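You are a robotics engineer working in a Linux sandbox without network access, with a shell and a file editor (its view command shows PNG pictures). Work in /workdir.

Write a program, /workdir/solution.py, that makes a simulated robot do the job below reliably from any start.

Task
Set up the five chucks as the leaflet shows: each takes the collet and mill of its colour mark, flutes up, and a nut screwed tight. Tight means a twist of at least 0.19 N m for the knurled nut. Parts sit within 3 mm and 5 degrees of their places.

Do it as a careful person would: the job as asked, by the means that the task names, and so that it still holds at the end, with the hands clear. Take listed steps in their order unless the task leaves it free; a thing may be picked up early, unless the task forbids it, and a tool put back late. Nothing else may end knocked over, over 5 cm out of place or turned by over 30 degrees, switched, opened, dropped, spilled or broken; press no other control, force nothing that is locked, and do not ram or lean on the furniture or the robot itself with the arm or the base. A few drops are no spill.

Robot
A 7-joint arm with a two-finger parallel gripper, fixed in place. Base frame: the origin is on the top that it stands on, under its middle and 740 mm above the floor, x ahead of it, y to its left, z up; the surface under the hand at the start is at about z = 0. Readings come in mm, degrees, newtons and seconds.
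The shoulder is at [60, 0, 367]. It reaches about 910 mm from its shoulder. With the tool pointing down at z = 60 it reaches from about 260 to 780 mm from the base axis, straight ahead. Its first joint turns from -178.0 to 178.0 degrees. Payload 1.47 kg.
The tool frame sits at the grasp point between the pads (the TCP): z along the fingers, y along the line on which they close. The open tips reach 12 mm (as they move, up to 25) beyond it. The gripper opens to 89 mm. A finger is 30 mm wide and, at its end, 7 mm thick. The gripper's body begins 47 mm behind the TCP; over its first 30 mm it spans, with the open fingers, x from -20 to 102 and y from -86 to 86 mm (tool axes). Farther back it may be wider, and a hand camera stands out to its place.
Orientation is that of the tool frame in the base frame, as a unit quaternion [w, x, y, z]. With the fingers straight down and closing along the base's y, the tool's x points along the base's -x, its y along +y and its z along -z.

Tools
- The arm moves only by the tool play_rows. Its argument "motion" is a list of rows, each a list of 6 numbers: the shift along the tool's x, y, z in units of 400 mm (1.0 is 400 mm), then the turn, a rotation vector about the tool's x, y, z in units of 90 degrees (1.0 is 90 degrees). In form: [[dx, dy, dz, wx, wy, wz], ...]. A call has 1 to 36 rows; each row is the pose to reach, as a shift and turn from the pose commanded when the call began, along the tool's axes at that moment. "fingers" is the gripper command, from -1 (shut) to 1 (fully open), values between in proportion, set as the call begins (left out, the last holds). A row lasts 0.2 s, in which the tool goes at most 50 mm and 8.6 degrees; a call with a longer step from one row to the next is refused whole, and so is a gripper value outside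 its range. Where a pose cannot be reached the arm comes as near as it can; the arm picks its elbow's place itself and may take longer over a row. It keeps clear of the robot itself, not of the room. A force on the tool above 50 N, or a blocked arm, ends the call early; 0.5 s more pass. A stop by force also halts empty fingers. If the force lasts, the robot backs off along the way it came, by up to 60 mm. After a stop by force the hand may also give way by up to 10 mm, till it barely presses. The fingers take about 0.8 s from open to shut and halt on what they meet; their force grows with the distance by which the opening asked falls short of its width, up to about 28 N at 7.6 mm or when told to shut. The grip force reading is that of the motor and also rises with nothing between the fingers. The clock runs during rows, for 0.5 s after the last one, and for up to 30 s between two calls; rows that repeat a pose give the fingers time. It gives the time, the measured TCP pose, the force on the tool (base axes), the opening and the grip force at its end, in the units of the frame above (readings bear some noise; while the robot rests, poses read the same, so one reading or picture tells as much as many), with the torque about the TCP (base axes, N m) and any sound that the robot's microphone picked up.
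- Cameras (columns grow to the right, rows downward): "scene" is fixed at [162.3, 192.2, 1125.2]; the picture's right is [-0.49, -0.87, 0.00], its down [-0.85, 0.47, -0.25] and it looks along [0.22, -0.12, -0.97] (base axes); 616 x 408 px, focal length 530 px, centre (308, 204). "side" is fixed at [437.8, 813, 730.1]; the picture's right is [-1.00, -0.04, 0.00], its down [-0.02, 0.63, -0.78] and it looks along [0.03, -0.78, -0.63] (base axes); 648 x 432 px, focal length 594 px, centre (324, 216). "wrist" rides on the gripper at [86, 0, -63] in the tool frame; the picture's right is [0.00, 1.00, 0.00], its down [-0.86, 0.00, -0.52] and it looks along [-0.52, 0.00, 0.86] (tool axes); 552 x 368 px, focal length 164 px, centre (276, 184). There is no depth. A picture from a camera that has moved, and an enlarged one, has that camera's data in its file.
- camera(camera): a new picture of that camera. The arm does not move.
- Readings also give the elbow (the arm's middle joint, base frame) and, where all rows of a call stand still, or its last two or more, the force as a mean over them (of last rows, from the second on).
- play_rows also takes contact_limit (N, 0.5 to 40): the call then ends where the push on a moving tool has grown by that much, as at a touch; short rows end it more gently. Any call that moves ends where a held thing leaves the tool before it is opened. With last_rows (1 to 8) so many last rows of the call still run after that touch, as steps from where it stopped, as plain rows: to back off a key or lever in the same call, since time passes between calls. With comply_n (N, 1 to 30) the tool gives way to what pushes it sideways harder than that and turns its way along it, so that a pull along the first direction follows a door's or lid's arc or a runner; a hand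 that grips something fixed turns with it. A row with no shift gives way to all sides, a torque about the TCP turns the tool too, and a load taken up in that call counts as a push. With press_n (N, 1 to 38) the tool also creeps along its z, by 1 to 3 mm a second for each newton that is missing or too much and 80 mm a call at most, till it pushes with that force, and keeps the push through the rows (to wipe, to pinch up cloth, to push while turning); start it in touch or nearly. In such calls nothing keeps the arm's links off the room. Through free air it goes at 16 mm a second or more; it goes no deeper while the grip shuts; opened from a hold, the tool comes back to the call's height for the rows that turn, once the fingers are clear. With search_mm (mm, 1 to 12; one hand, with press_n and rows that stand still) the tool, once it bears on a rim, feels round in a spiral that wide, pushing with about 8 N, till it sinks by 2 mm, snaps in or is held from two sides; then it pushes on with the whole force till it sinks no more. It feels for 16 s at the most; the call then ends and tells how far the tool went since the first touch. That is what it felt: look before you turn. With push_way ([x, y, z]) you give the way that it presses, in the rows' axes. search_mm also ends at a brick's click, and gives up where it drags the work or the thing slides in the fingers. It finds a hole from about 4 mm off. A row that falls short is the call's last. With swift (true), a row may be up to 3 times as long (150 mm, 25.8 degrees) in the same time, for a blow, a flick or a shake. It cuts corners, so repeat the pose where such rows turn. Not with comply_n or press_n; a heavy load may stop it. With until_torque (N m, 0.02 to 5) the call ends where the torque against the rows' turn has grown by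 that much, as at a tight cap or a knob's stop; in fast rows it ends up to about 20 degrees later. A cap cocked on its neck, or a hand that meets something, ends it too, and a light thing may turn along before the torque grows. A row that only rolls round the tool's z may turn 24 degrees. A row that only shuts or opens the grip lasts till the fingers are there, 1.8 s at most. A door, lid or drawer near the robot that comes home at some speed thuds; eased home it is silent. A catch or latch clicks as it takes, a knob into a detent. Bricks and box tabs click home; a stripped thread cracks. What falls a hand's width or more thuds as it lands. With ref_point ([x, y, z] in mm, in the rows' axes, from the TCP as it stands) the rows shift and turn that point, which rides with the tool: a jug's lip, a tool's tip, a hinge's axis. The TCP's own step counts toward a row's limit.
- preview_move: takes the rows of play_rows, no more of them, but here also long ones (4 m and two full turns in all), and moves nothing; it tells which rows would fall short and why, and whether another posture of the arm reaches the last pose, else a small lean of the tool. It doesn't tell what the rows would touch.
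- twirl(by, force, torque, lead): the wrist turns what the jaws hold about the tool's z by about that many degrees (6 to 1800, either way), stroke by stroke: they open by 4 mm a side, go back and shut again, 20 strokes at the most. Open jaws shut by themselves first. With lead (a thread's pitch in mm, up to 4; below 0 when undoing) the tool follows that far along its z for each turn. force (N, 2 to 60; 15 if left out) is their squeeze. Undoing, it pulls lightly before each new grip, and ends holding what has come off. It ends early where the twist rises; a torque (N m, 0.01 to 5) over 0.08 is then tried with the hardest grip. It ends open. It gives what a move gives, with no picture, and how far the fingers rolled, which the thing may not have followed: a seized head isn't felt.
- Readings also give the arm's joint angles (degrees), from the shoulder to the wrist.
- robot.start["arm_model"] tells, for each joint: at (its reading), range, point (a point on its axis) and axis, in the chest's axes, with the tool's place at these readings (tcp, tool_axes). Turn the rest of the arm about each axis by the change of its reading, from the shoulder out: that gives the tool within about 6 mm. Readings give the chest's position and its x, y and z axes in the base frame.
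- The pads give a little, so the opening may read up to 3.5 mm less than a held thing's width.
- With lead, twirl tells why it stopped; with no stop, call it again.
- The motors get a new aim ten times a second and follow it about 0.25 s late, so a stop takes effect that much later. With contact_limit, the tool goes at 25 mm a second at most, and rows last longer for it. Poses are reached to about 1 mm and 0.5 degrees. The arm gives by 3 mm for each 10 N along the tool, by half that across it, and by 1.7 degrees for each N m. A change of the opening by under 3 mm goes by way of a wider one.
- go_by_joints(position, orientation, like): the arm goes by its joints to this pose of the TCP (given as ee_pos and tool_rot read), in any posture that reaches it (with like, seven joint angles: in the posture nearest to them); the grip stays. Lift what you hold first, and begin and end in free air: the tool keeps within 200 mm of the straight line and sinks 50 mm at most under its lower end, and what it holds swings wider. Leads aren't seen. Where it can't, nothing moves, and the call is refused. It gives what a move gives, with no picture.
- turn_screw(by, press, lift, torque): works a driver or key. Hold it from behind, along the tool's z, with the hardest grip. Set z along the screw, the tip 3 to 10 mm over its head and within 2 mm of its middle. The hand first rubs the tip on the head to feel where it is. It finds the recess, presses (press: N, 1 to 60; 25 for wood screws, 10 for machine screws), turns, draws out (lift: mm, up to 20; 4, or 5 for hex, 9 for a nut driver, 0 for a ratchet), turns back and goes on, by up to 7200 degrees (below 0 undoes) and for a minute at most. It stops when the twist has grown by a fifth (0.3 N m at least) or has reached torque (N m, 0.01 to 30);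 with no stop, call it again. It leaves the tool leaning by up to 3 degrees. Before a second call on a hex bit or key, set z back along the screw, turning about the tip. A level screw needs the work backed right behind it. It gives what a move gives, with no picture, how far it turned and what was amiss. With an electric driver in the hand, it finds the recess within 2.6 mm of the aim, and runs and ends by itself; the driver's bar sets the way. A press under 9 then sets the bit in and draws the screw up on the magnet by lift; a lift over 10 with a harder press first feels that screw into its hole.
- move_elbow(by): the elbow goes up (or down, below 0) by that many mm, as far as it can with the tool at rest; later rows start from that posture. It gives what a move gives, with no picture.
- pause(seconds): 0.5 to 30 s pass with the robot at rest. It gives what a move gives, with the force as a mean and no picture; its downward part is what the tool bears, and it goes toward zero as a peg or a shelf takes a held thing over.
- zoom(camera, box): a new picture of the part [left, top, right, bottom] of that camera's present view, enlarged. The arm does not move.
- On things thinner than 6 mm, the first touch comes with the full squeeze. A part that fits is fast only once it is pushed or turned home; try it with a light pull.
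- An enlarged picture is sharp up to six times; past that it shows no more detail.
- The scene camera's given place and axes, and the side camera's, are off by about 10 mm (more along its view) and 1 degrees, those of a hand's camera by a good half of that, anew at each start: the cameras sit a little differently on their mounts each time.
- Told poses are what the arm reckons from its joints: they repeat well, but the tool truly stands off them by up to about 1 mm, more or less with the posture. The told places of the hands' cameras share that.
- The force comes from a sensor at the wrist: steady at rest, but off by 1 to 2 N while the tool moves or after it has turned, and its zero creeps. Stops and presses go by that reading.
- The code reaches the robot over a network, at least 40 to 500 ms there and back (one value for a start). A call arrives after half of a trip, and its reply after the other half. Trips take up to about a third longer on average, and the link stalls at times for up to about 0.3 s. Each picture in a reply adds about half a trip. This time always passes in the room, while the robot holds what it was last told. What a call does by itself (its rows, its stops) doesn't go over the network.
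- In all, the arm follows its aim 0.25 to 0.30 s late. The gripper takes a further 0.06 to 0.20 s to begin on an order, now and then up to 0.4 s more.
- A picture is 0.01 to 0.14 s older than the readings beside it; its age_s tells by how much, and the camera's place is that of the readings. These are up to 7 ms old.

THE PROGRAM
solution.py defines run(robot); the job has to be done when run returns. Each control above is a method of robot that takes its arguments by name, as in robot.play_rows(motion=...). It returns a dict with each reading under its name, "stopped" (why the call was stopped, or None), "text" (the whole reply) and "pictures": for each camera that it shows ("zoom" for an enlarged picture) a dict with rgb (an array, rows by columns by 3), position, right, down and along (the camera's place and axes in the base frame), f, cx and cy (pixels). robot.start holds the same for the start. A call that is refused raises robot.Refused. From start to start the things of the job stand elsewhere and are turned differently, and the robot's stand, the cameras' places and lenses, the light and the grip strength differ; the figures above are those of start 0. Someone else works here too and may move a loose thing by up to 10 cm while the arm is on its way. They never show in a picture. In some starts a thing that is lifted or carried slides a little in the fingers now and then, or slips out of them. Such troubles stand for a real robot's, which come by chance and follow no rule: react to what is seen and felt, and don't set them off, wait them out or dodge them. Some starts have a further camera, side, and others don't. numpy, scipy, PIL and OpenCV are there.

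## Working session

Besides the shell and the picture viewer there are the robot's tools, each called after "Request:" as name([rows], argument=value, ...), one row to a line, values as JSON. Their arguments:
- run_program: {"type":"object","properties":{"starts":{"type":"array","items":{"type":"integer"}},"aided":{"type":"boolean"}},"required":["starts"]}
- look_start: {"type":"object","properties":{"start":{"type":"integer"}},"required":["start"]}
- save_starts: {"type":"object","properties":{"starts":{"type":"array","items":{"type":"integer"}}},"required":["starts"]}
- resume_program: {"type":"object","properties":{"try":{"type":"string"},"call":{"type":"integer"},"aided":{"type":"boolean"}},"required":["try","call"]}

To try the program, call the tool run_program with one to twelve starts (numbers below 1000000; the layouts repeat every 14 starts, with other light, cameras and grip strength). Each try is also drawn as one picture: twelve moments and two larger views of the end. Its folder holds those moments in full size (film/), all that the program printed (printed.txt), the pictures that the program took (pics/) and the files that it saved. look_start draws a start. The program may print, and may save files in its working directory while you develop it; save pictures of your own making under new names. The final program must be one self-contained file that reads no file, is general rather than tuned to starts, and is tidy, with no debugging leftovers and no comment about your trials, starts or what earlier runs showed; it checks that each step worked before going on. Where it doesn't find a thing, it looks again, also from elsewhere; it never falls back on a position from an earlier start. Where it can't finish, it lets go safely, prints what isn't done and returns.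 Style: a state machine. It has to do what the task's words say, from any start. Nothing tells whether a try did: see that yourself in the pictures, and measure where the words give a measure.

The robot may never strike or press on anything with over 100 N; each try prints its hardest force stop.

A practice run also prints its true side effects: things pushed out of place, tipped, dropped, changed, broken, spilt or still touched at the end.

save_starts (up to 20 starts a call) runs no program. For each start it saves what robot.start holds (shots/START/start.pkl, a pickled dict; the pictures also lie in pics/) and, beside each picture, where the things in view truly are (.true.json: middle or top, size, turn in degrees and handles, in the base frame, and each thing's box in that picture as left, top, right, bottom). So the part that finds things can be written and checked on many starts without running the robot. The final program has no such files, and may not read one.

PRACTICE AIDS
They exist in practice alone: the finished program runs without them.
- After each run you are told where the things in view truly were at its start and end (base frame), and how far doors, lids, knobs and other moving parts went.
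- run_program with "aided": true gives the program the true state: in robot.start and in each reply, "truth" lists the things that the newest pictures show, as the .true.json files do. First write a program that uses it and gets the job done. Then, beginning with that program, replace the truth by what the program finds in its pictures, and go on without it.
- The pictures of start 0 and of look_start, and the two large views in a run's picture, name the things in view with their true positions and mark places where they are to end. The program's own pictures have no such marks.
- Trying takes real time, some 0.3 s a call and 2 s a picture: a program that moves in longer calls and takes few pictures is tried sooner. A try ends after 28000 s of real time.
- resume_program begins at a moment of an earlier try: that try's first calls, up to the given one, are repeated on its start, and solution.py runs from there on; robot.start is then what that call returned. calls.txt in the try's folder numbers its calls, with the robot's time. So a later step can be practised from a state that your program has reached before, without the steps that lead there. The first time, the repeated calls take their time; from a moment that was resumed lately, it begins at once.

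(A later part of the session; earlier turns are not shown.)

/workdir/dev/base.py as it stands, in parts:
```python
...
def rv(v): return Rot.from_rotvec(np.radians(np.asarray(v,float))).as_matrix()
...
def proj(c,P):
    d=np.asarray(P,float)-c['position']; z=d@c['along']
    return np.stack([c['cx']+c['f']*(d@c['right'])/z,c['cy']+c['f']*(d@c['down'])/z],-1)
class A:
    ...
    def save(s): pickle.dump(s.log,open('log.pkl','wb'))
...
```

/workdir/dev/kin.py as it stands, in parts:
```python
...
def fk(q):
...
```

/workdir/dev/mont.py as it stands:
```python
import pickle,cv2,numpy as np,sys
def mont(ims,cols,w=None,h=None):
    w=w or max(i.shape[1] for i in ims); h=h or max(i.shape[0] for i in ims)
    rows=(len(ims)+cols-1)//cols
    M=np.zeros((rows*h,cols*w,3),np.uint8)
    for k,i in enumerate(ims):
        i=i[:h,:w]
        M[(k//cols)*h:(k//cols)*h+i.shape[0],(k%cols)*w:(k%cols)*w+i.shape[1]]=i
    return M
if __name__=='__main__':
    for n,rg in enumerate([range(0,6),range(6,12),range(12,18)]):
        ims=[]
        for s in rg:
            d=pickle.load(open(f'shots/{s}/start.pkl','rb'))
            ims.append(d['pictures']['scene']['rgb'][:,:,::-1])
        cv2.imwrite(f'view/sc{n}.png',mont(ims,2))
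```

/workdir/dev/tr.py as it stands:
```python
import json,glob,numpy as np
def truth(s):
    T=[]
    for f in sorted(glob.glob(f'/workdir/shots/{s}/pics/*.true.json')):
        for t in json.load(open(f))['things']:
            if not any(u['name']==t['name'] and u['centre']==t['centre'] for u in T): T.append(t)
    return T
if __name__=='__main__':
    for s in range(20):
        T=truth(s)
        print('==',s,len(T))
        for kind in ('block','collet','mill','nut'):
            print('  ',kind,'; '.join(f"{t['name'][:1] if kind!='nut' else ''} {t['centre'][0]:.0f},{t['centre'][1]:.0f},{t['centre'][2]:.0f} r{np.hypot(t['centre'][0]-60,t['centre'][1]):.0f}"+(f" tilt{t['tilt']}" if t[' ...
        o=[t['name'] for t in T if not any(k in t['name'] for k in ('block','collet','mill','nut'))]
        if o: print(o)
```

View /workdir/view/a.png

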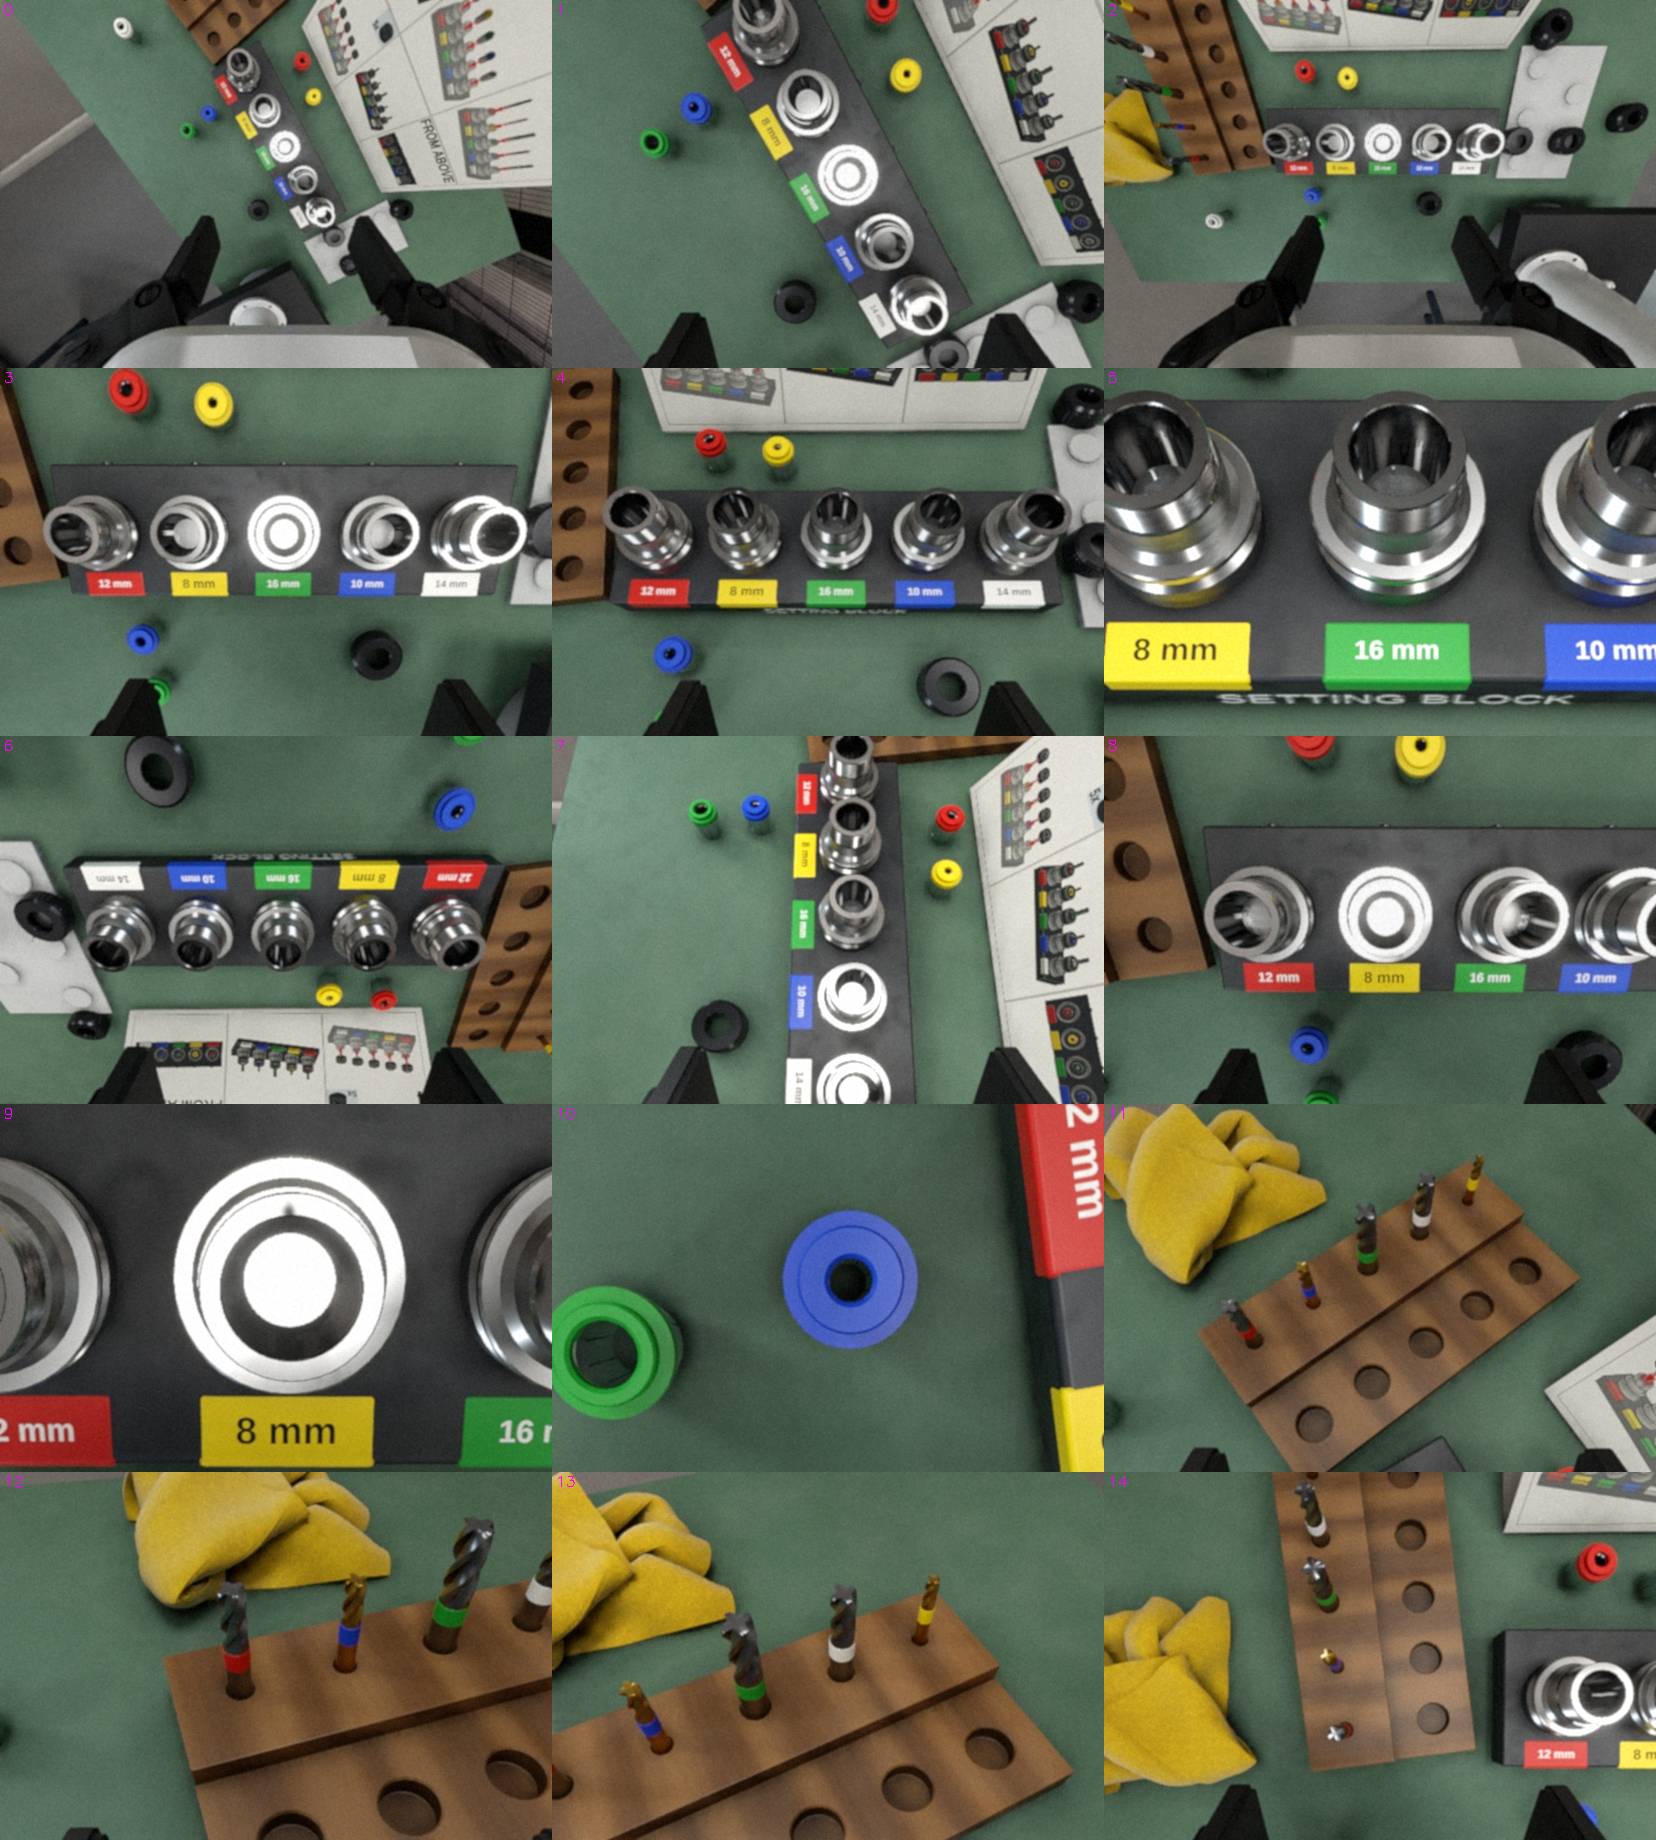

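View /workdir/view/b.png

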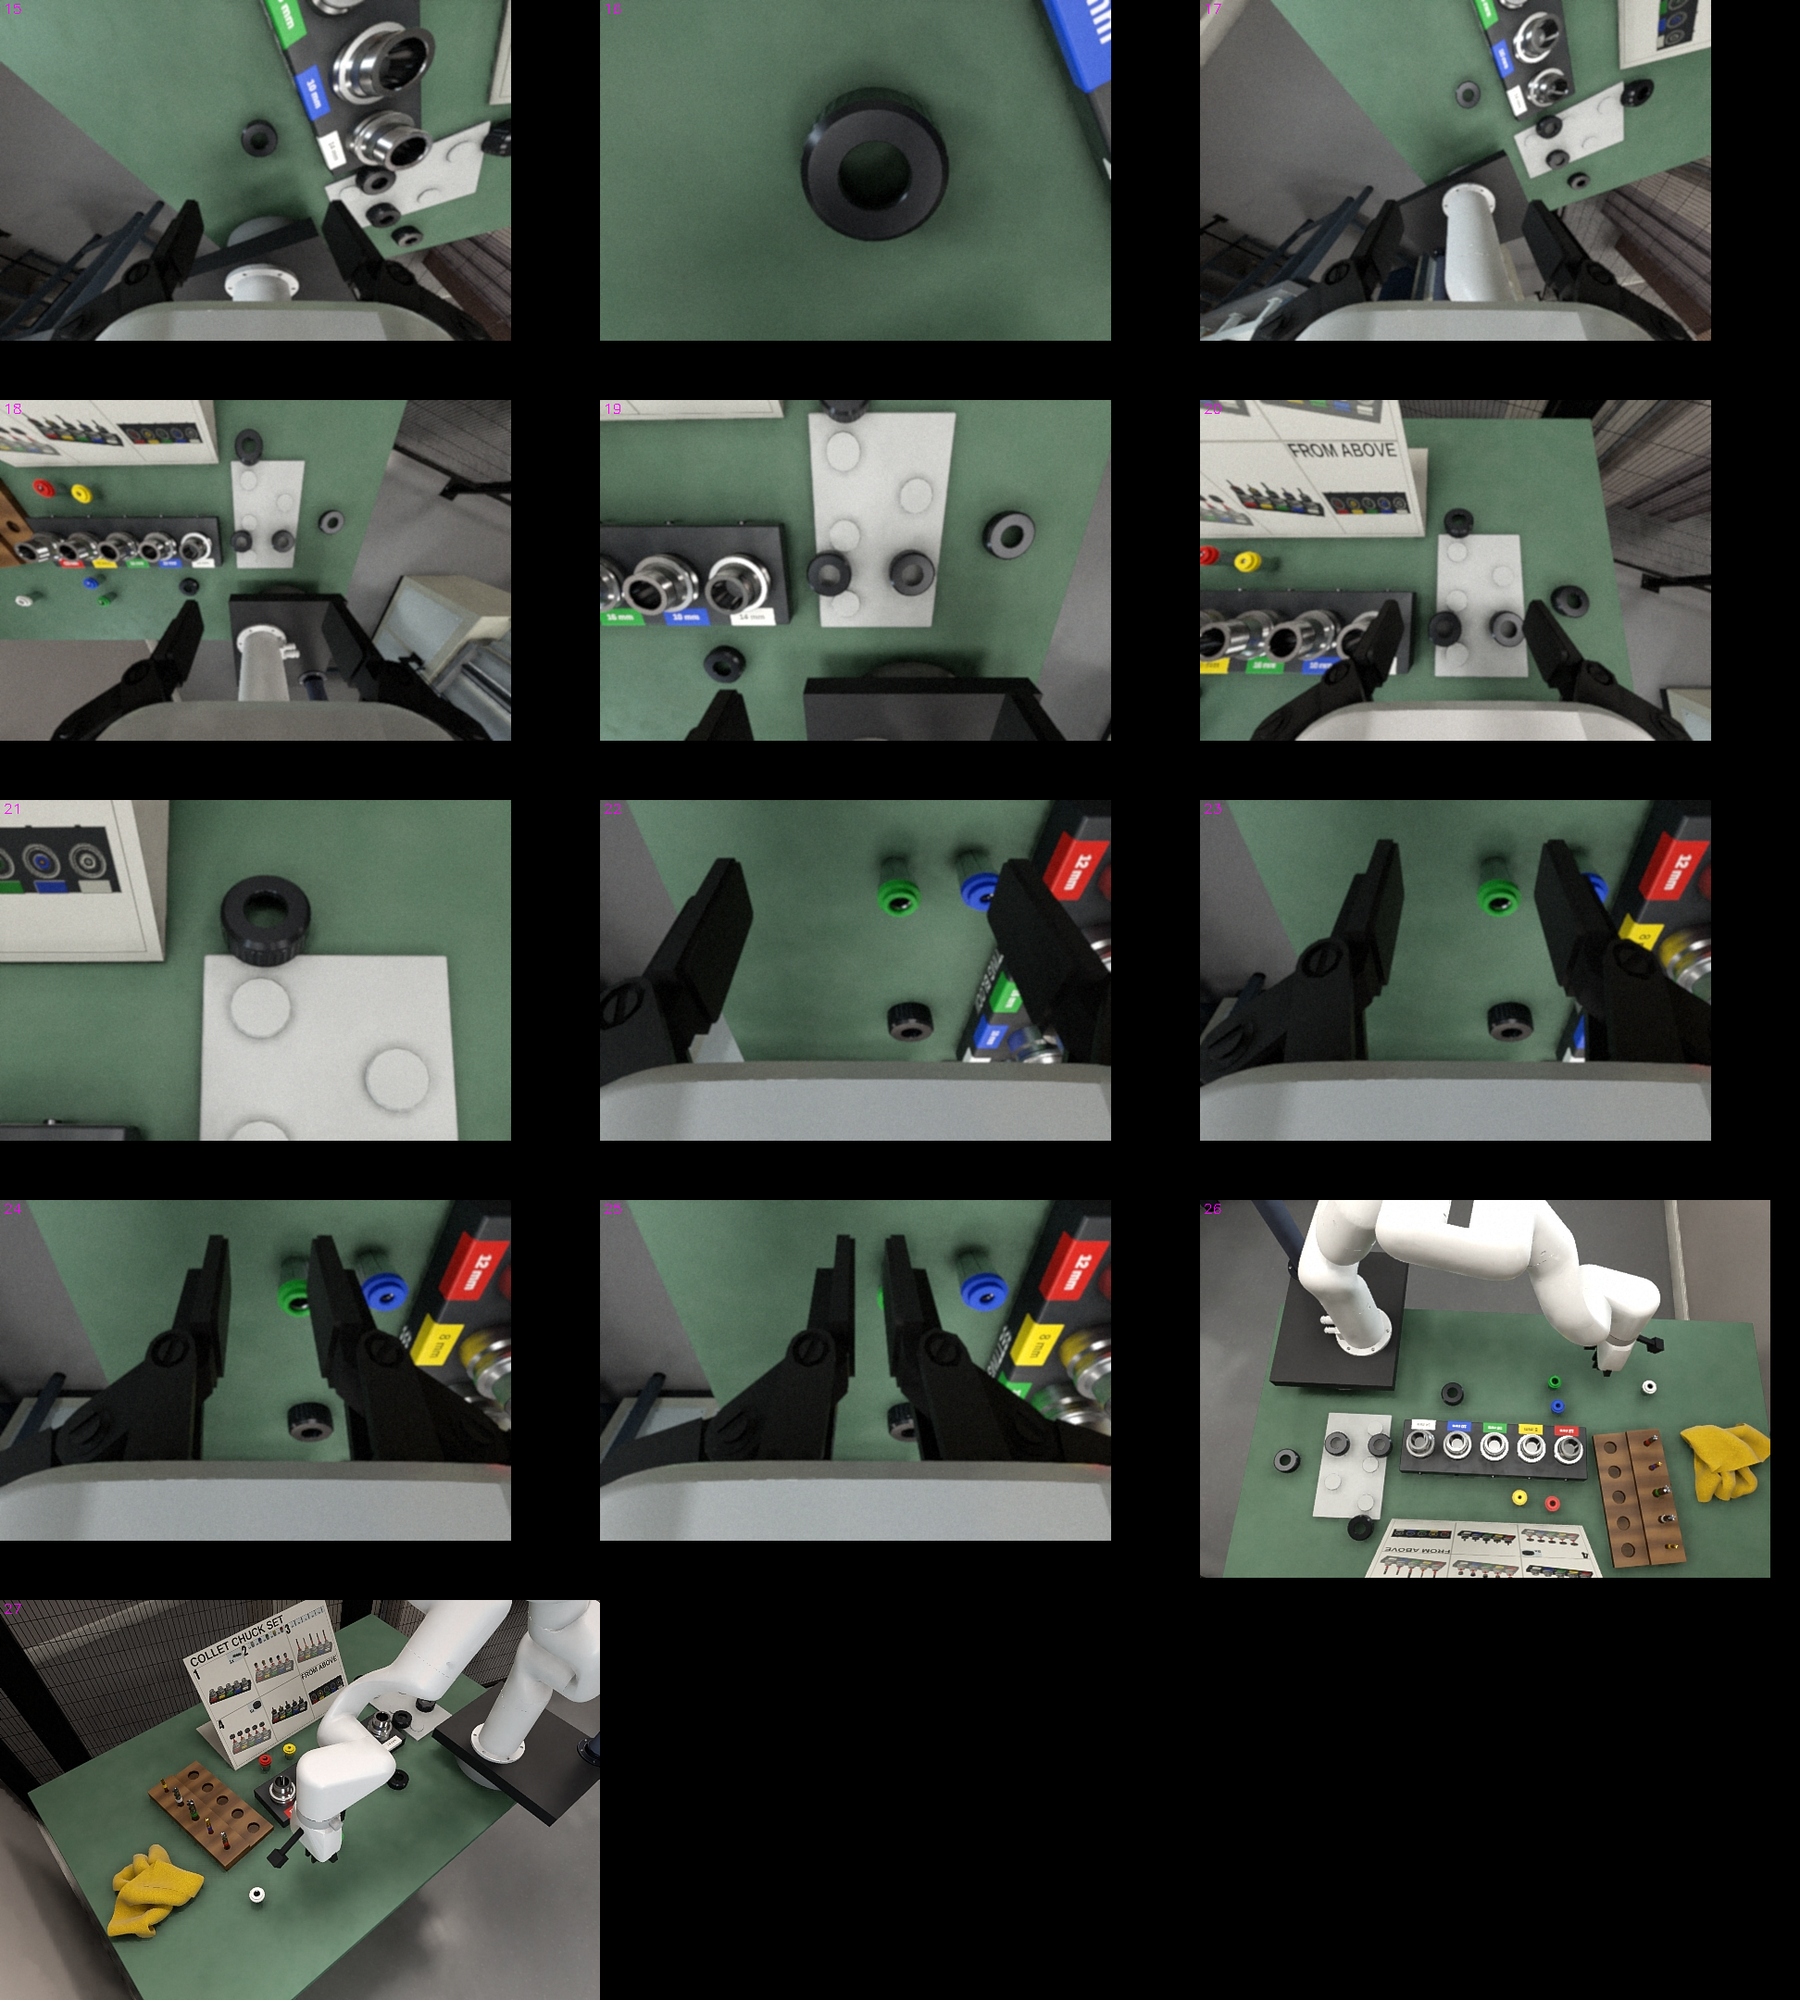

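```bash
cd /workdir && cat > dev/ba.py <<'E'
import sys; sys.path.insert(0,'/workdir/dev')
from kin import *; from base import *
import cv2
from scipy.optimize import least_squares
np.set_printoptions(precision=2,suppress=True,linewidth=170)
def camRT(c,x):
    R=np.stack([c['right'],c['down'],c['along']],1); U,_,V=np.linalg.svd(R); R=U@V
    return c['position']+R@x[:3], R@rv(x[3:6])
def rays(c,x,uv):
    o,R=camRT(c,x); f=c['f']*(1+(x[6] if len(x)>6 else 0)); n=np.c_[(uv[:,0]+.5-c['cx'])/f,(uv[:,1]+.5-c['cy'])/f]
    if len(x)>7: n=n*(1+x[7]*(n**2).sum(1,keepdims=True))
    d=np.c_[n,np.ones(len(n))]@R.T
    return o,d/np.linalg.norm(d,axis=1,keepdims=True)
def calib(L,nx=6):
    W=[l['pic'] for l in L if l['cam']=='wrist']
    sift=cv2.SIFT_create(contrastThreshold=0.02,enable_precise_upscale=True); F=[]
    for c in W:
        k,d=sift.detectAndCompute(cv2.cvtColor(c['rgb'],cv2.COLOR_RGB2GRAY),None); F.append((np.array([p.pt for p in k]),d))
    M=[]
    bf=cv2.BFMatcher()
    def err(x,i,j,a,b):
        o1,d1=rays(W[i],x,a);o2,d2=rays(W[j],x,b); t=o2-o1; t/=np.linalg.norm(t)
        n1=np.cross(t,d1);n2=np.cross(t,d2); e=(n1*d2).sum(1)
        return e/np.sqrt((n1**2).sum(1)/W[j]['f']**2+(n2**2).sum(1)/W[i]['f']**2)
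    for i in range(len(W)):
        for j in range(i):
            if np.linalg.norm(W[i]['position']-W[j]['position'])<30: continue
            m=[p[0] for p in bf.knnMatch(F[i][1],F[j][1],k=2) if p[0].distance<0.7*p[1].distance]
            if len(m)<5: continue
            a=F[i][0][[k.queryIdx for k in m]];b=F[j][0][[k.trainIdx for k in m]]
            ok=np.abs(err(np.zeros(6),i,j,a,b))<15
            if ok.sum()>4: M.append((i,j,a[ok],b[ok]))
    x=np.zeros(nx)
    for sc in (3,1,.4):
        r=least_squares(lambda x:np.concatenate([err(x,*m) for m in M]),x,loss='cauchy',f_scale=sc); x=r.x
    print(len(r.fun),np.median(np.abs(r.fun)),x[:6],x[6:]*100)
    return x
if __name__=='__main__':
    L=pickle.load(open(sys.argv[1]+'/log.pkl','rb'))
    for l in L[:12:2]:
        c=l['pic']; print(l['R'].T@(c['position']-l['p']),(l['R'].T@c['along']).round(4).tolist(),c['f'],c['cx'],c['cy'],c['age_s'])
    calib(L,8); x=calib(L); np.save(sys.argv[1]+'/x.npy',x)
E
python3 dev/ba.py runs/005_start2
```

```text
[ 84.9   -1.07 -63.83] [-0.5153, -0.0009, 0.857] 163.9 276.0 184.0 0.049
[ 85.23   0.61 -63.58] [-0.5169, -0.0013, 0.856] 163.9 276.0 184.0 0.024
[ 85.67   0.45 -64.25] [-0.5168, 0.0002, 0.8561] 327.9 278.0 250.0 0.042
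[ 87.63  -0.21 -63.67] [-0.5185, -0.0003, 0.855] 327.9 276.0 248.0 0.03
[ 85.33   0.51 -63.64] [-0.5175, 0.0007, 0.8557] 327.9 276.0 250.0 0.041
[ 85.46  -0.86 -63.52] [-0.5164, -0.0017, 0.8563] 815.3 281.0 348.1 0.031
2000 0.3705367076535345 [-5.47  4.06 -1.66  0.16 -0.12 -0.22] [-0.3   0.11]
2000 0.36656739627859725 [-5.47  4.22 -2.56  0.2  -0.12 -0.22] []
```

```bash
cd /workdir && cat > dev/meas.py <<'E'
from ba import *
from scipy.ndimage import map_coordinates, gaussian_filter
L=pickle.load(open('/workdir/runs/005_start2/log.pkl','rb')); X=np.load('/workdir/runs/005_start2/x.npy')
def cam(i,x=None):
    c=dict(L[i]['pic']); o,R=camRT(c,X if x is None else x); c.update(position=o,right=R[:,0],down=R[:,1],along=R[:,2],cx=c['cx']-.5,cy=c['cy']-.5); return c
def tri(*obs):
    A=np.zeros((3,3));b=np.zeros(3)
    for i,u,v in obs:
        o,d=rays(L[i]['pic'],X,np.array([[u,v]],float)); M=np.eye(3)-np.outer(d[0],d[0]); A+=M;b+=M@o
    return np.linalg.solve(A,b)
def onz(i,u,v,z):
    o,d=rays(L[i]['pic'],X,np.array([[u,v]],float)); return o+d[0]*(z-o[2])/d[0,2]
def ortho(i,x0,x1,y0,y1,z,k):
    xs=np.arange(x0,x1,1/k);ys=np.arange(y1,y0,-1/k); G=np.stack([*np.meshgrid(xs,ys),np.full((len(ys),len(xs)),z)],-1)
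    u=proj(cam(i),G).astype(np.float32); return cv2.remap(L[i]['pic']['rgb'][:,:,::-1],u[...,0],u[...,1],cv2.INTER_LINEAR)
def circ(c,r,n=60,a0=0,a1=360):
    a=np.radians(np.linspace(a0,a1,n)); return np.asarray(c,float)+r*np.c_[np.cos(a),np.sin(a),0*a]
def seg(a,b,n=12): return np.linspace(a,b,n+4)[2:-2]
def fit(model,p,ws=(8,5,3,2),camx=False):
    """model(p)-> list of (view, points)"""
    p=np.array(p,float)
    for w in ws:
        O=[]
        for i,P in model(p):
            c=cam(i,p[-6:] if camx else None); u=proj(c,P); t=np.gradient(u,axis=0); n=np.c_[t[:,1],-t[:,0]]; n/=np.linalg.norm(n,axis=1,keepdims=True)
            s=np.arange(-w,w+.01,.1); q=u[:,None]+s[None,:,None]*n[:,None]
            im=gaussian_filter(c['rgb'].astype(float),(.8,.8,0))
            v=np.stack([map_coordinates(im[...,k],[q[...,1],q[...,0]],order=3,mode='nearest') for k in range(3)],-1)
            g=np.linalg.norm(np.gradient(v,axis=1),axis=-1); k=g.argmax(1)
            ok=(k>2)&(k<len(s)-3)&(g.max(1)>.25)&(u[:,0]>w)&(u[:,0]<551-w)&(u[:,1]>w)&(u[:,1]<367-w)
            O.append((u+s[k][:,None]*n,n,ok))
        def res(p): return np.concatenate([((proj(cam(i,p[-6:] if camx else None),P)-e)*n).sum(1)[ok] for (i,P),(e,n,ok) in zip(model(p),O)])
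        r=least_squares(res,p,loss='cauchy',f_scale=.5); p=r.x
    print(len(r.fun),np.median(np.abs(r.fun)).round(2),p); return p
E
cd dev; python3 - <<'E'
from meas import *
print('label',tri((3,256,206),(4,256,213),(5,222,256)),tri((3,310,206),(4,312,213),(5,365,256)),tri((3,256,227),(4,256,236),(5,222,314)))
def m(p):
    x,y,yaw,z,pitch,hw,dep=p[:7]; R=rv([0,0,yaw]); out=[]
    for i in (1,3,4,5,6,7,8,9):
        for k in range(-2,3):
            c=np.array([k*pitch,0,0])
            for a,b in (([-hw,0,0],[hw,0,0]),([-hw,0,0],[-hw,dep-2,0]),([hw,0,0],[hw,dep-2,0])):
                out.append((i,(seg(a,b)+c)@R.T+[x,y,z]))
    return out
p=fit(m,[370,-207,0,30,80,26,22,*X],camx=True)
def m(p):
    x,y,yaw,z,pitch,r,ri=p[:7]; R=rv([0,0,yaw]); out=[]
    for i in (1,3,4,5,6,7,8,9):
        for k in range(-2,3):
            c=np.array([k*pitch,0,0])
            for rr in (r,ri): out.append((i,circ(c,rr)@R.T+[x,y,z]))
    return out
p=fit(m,[370,-245,0,92,80,19.5,15.5],ws=(4,3,2))
print(onz(9,289,183,92),onz(9,219,183,92),onz(9,200,183,92),onz(9,174,170,60))
E
```

```text
label [ 395.93 -204.32   36.42] [ 343.4  -204.5    36.54] [ 395.95 -182.87   33.13]
430 0.2 [  369.72  -206.45     0.63    34.25    81.56    27.21 -1277.3     -4.02     5.88     0.76     0.64    -0.24    -0.75]
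1971 0.72 [ 370.03 -243.17   -0.17   92.69   79.62   18.67   15.98]
[ 452.64 -243.27   92.  ] [ 468.73 -243.18   92.  ] [ 473.1  -243.16   92.  ] [ 482.95 -243.99   60.  ]
```

```bash
cd /workdir/dev; python3 - <<'E'
from meas import *
import meas
from mont import mont
def m(p):
    x,y,yaw,z,pitch,hw=p[:6]; R=rv([0,0,yaw]); out=[];dep=20
    for i in (1,3,4,5,6,7,8,9):
        for k in range(-2,3):
            c=np.array([k*pitch,0,0])
            for a,b in (([-hw,0,0],[hw,0,0]),([-hw,0,0],[-hw,dep-2,0]),([hw,0,0],[hw,dep-2,0])):
                out.append((i,(seg(a,b)+c)@R.T+[x,y,z]))
    return out
p=fit(m,[370,-204.4,0,36.5,80,26],ws=(5,3,2))
p=fit(m,[*p,*X],camx=True,ws=(3,2,2))
ims=[]
def ov(i,C,box,k=2):
    c=cam(i); l,t,r,b=box; im=cv2.resize(c['rgb'][t:b,l:r,::-1],None,fx=k,fy=k,interpolation=cv2.INTER_CUBIC)
    for P in C:
        for u in proj(c,P): cv2.circle(im,tuple(np.round((u+.5-[l,t])*k-.5).astype(int)),1,(255,0,255),-1)
    ims.append(im)
C=[circ([370,-243.2,z],r,40) for z,r in ((92,20),(92,16),(36,31.5),(56,31.5),(76,20),(60,11.5))]
ov(5,C,(180,10,420,260),2.5)
C=[circ([450,-243.2,z],r,40) for z,r in ((92,20),(92,16),(56,31.5),(60,11.5))]
ov(9,C,(170,45,420,295),2.5)
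C=[circ([514,-139,z],r,40) for z,r in ((40,12.5),(35,16),(40,5),(40,6))]
ov(10,C,(220,100,380,260),4)
C=[circ([266,-112,z],r,40) for z,r in ((22,24),(19,27),(22,12.5),(0,27))]
ov(16,C,(190,80,390,280),3.2)
cv2.imwrite('../view/a.png',mont(ims,2))
E
```

```text
1156 0.22 [ 369.97 -205.95    0.13   35.03   82.11   27.14]
1159 0.2 [ 369.99 -206.04    0.1    35.     82.16   27.15   -5.72    3.65   -2.84    0.11   -0.08   -0.2 ]
```

View /workdir/view/a.png

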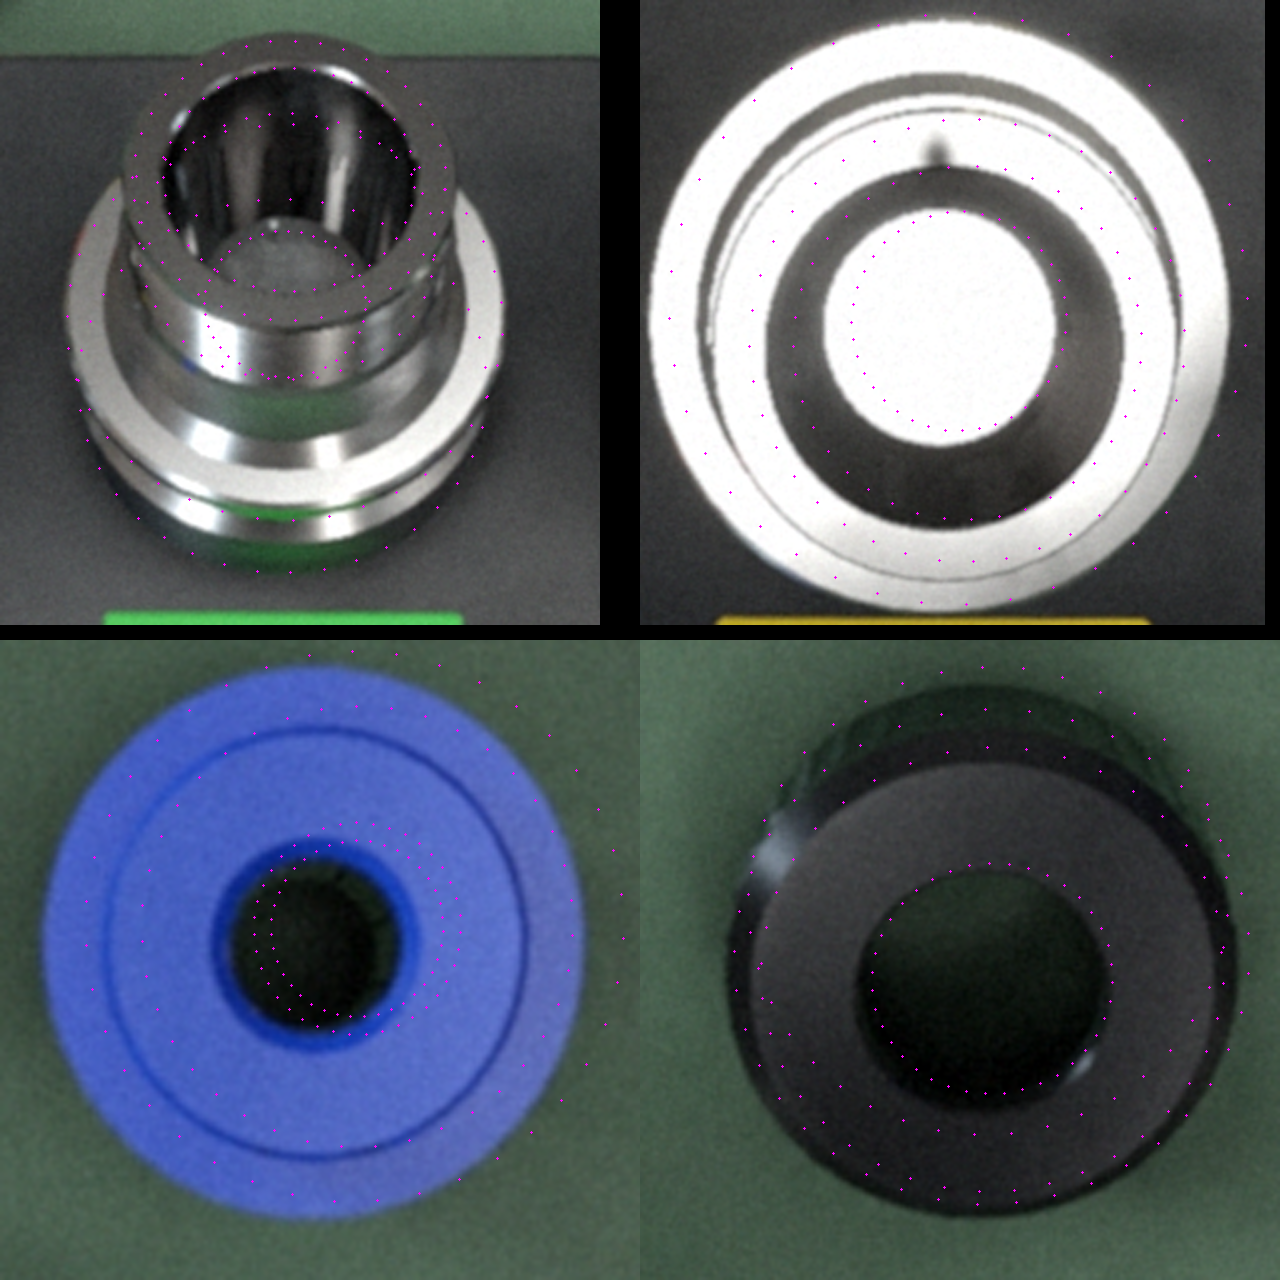

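```bash
cd /workdir/dev; python3 - <<'E'
from meas import *
from mont import mont
def m(p):
    x,y,yaw,z,pitch,r,ri=p[:7]; R=rv([0,0,yaw]); out=[]
    for i in (1,3,4,5,6,7,8,9):
        for k in range(-2,3):
            c=np.array([k*pitch,0,0])
            for rr in (r,ri): out.append((i,circ(c,rr)@R.T+[x,y,z]))
    return out
p=fit(m,[370,-243,0,92,82,20,15.5],ws=(3,2,2))
print('bands')
print('red',tri((11,139,227),(12,236,189),(14,246,258)),'blue',tri((11,205,189),(12,349,165),(13,98,255)),'green',tri((11,263,153),(12,450,143),(13,198,221),(14,220,119)),'white',tri((11,318,116),(13,290,183),(14,211,58)),'yellow',tri((11,368,82),(13,374,145)))
print('tops',tri((11,126,201),(12,232,118),(14,234,260)),tri((11,261,106),(12,476,54),(13,186,147)))
print('rack',tri((11,93,228),(12,165,186),(14,206,298)),tri((11,147,297),(12,194,306),(14,291,289)),tri((11,419,107),(13,446,194)),tri((11,475,171),(13,519,298)),onz(14,370,276,16),onz(13,380,123,28))
print('collet holes',tri((11,421,167),(13,437,276)),tri((11,210,320),(14,328,246)))
k=1944/1820
def g(i,u,v): j=i-15; return (i,u*k-648*(j%3),v*k-432*(j//3))
print('tray',tri(g(19,817,417),g(21,207,966),g(20,1454,540)),tri(g(19,966,417),g(21,451,966),g(20,1535,540)),tri(g(19,830,633),g(20,1451,682),g(17,1543,180)))
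print('peg',tri(g(19,852,456),g(21,263,1019)),onz(*g(21,293,1019),12))
print('plate',tri(g(19,813,703),g(17,1524,160),g(15,322,232)),tri(g(19,816,686),g(15,317,222)),onz(*g(19,1054,703),100))
print('leaflet',tri((2,165,50),(4,110,62),(7,423,78)),tri((2,402,49),(4,476,62),(0,383,191)))
C=[]
ims=[]
for i,box,k in ((12,(200,90,390,240),3.4),(13,(160,90,400,260),2.7),(7,(130,50,230,120),6),(21,(200,70,330,190),4)):
    l,t,r,b=box; ims.append(cv2.resize(L[i]['pic']['rgb'][t:b,l:r,::-1],None,fx=k,fy=k,interpolation=cv2.INTER_CUBIC))
cv2.imwrite('../view/a.png',mont(ims,2))
# bands by profile along the axis
from tr import truth
for t in truth(2):
    if 'mill' in t['name']:
        for i in (11,12,13):
            c=cam(i); r=t['size'][0]/2; P=np.array(t['centre']); d=c['position']-P; d[2]=0; d/=np.linalg.norm(d)
            zs=np.arange(25,80,.1); Q=np.c_[np.tile(P[:2]+d[:2]*r,(len(zs),1)),zs]; u=proj(c,Q)
            v=np.stack([map_coordinates(gaussian_filter(c['rgb'][...,k].astype(float),.7),[u[:,1],u[:,0]],order=3) for k in range(3)],-1)
            gr=np.linalg.norm(np.gradient(v,axis=0),axis=1); a=gr.argmax(); gr[max(0,a-40):a+40]=0; b=gr.argmax()
            print(t['name'],i,sorted([zs[a].round(1),zs[b].round(1)]),v[(a+b)//2].round())
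E
```

```text
3252 0.4 [ 370.08 -243.      0.12   92.15   82.28   21.44   15.97]
bands
red [ 710.46 -213.24   55.82] blue [ 720.76 -269.05   50.62] green [ 730.01 -325.44   47.24] white [ 741.26 -382.93   40.29] yellow [ 745.24 -437.02   48.23]
tops [ 715.09 -214.81   88.58] [ 733.66 -326.61   95.07]
rack [ 747.79 -177.27   26.7 ] [ 672.67 -187.74   23.56] [ 712.74 -475.66   25.97] [ 634.25 -475.14   28.91] [ 598.89 -196.73   16.  ] [ 779.67 -461.69   28.  ]
collet holes [ 663.06 -442.8    22.81] [ 637.2  -224.     11.84]
tray [ 125.02 -408.09    8.8 ] [ -22.6  -407.78   11.51] [ 100.43 -186.27   97.5 ]
peg [  90.63 -374.24    9.99] [  72.41 -373.65   12.  ]
plate [ 134.61 -127.01   99.4 ] [ 136.48 -130.1    75.77] [-138.06 -124.41  100.  ]
leaflet [ 588.98 -427.07  -35.29] [ 143.69 -409.96   -1.44]
red-banded mill 11 [np.float64(29.6), np.float64(61.1)] [57. 30. 13.]
red-banded mill 12 [np.float64(28.3), np.float64(58.3)] [55. 32. 13.]
red-banded mill 13 [np.float64(30.9), np.float64(51.3)] [58. 35. 16.]
yellow-banded mill 11 [np.float64(45.9), np.float64(57.7)] [172. 143.  10.]
yellow-banded mill 12 [np.float64(25.0), np.float64(25.0)] [0. 0. 0.]
yellow-banded mill 13 [np.float64(46.6), np.float64(57.8)] [177. 143.   9.]
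green-banded mill 11 [np.float64(26.7), np.float64(57.8)] [50. 37. 12.]
green-banded mill 12 [np.float64(27.4), np.float64(57.0)] [50. 29. 14.]
green-banded mill 13 [np.float64(27.6), np.float64(58.2)] [54. 32. 16.]
blue-banded mill 11 [np.float64(26.9), np.float64(79.9)] [ 26.  32. 104.]
blue-banded mill 12 [np.float64(57.3), np.float64(79.9)] [62. 33.  2.]
blue-banded mill 13 [np.float64(28.7), np.float64(59.6)] [78. 35.  4.]
white-banded mill 11 [np.float64(45.5), np.float64(57.6)] [176. 167. 156.]
white-banded mill 12 [np.float64(57.5), np.float64(61.9)] [35. 33. 31.]
white-banded mill 13 [np.float64(46.1), np.float64(57.9)] [179. 169. 156.]
```

View /workdir/view/a.png

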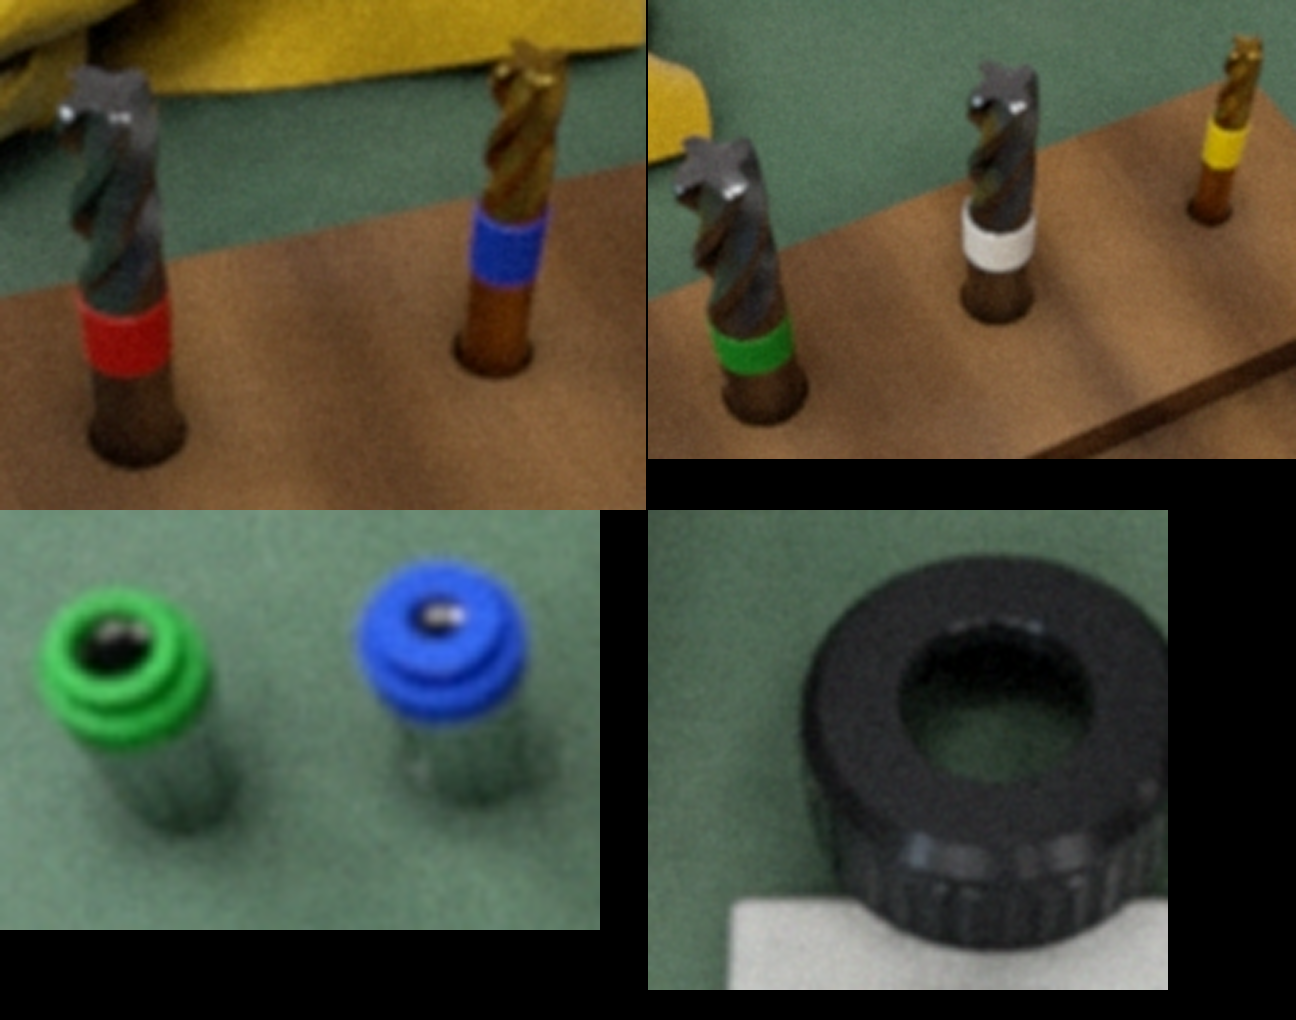

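```bash
cd /workdir/dev; cat > caps.py <<'E'
from ba import *
from mont import mont
# link index in fk, a, b, r
CAPS=[(0,(0,0,-112),(0,0,-60),45),(0,(0,-10,0),(0,60,0),47),
 (1,(0,75,0),(0,75,60),42),(1,(0,75,60),(0,0,130),42),(1,(0,0,110),(0,0,190),45),
 (2,(-52.5,0,-100),(0,0,0),43),(2,(0,0,0),(0,-60,0),43),
 (3,(0,-70,0),(-60,-60,70),40),(3,(-77.5,0,90),(-77.5,0,180),42),
 (4,(0,0,-160),(0,65,-70),30),(4,(0,65,-70),(0,65,0),25),(4,(0,0,0),(0,60,0),38),
 (5,(0,-20,0),(-76,0,0),38),(5,(-76,0,0),(-76,0,100),38),
 (6,(0,0,-150),(0,0,-90),38)]
def draw(c,q,k=1.5):
    im=cv2.resize(c['rgb'][:,:,::-1],None,fx=k,fy=k,interpolation=cv2.INTER_CUBIC); F=fk(q)
    im=(255*(im/255.)**1.8).astype(np.uint8)
    rs=np.random.RandomState(0).randn(600,3); rs/=np.linalg.norm(rs,axis=1,keepdims=True)
    cols=[(0,0,255),(0,200,0),(255,0,0),(0,200,255),(255,0,255),(255,200,0),(0,0,0)]
    for l,a,b,r in CAPS:
        P=np.r_[a+rs*r,b+rs*r]@F[l][1].T+F[l][0]
        cv2.polylines(im,[cv2.convexHull((proj(c,P)*k).astype(np.int32))],True,cols[l],1)
    u=proj(c,np.array([f[0] for f in F]+[[60,0,100]]))*k; m=(u.min(0)+u.max(0))/2
    l=int(np.clip(m[0]-300,0,im.shape[1]-600)); t=int(np.clip(m[1]-250,0,im.shape[0]-500))
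    return im[t:t+500,l:l+600]
if __name__=='__main__':
    ims=[]
    for s,n in ((1,'scene'),(6,'scene'),(9,'scene'),(12,'scene'),(3,'side'),(7,'side'),(14,'side'),(18,'side'),(15,'side')):
        d=pickle.load(open(f'../shots/{s}/start.pkl','rb')); ims.append(draw(d['pictures'][n],np.array(d['joint angles'])))
    cv2.imwrite('../view/a.png',mont(ims,3))
    def onz(s,u,v,z):
        c=pickle.load(open(f'../shots/{s}/start.pkl','rb'))['pictures']['scene']; o,d=rays(c,np.zeros(6),np.array([[u,v]],float)); return (o+d[0]*(z-o[2])/d[0,2]).round()
    print('pole',onz(7,1112-616,354,100),onz(3,1085-616,743-408,100),onz(4,512,1122-816,100),onz(5,1066-616,919-816,100),onz(7,1112-616,374,100))
    print('plate',onz(7,1006-616,314,100),onz(7,1117-616,381,100),onz(16,437,1199-816,100),onz(16,437,1018-816,100),onz(5,1025-616,981-816,100),onz(5,1088-616,912-816,100),onz(5,955-616,917-816,100))
E
python3 caps.py
```

```text
pole [-81. 166. 100.] [-103.  176.  100.] [-103.  155.  100.] [-126.  149.  100.] [-96. 205. 100.]
plate [158. 213. 100.] [-111.  212.  100.] [133. 200. 100.] [ 121. -139.  100.] [120. 200. 100.] [-195.  183.  100.] [ 133. -111.  100.]
```

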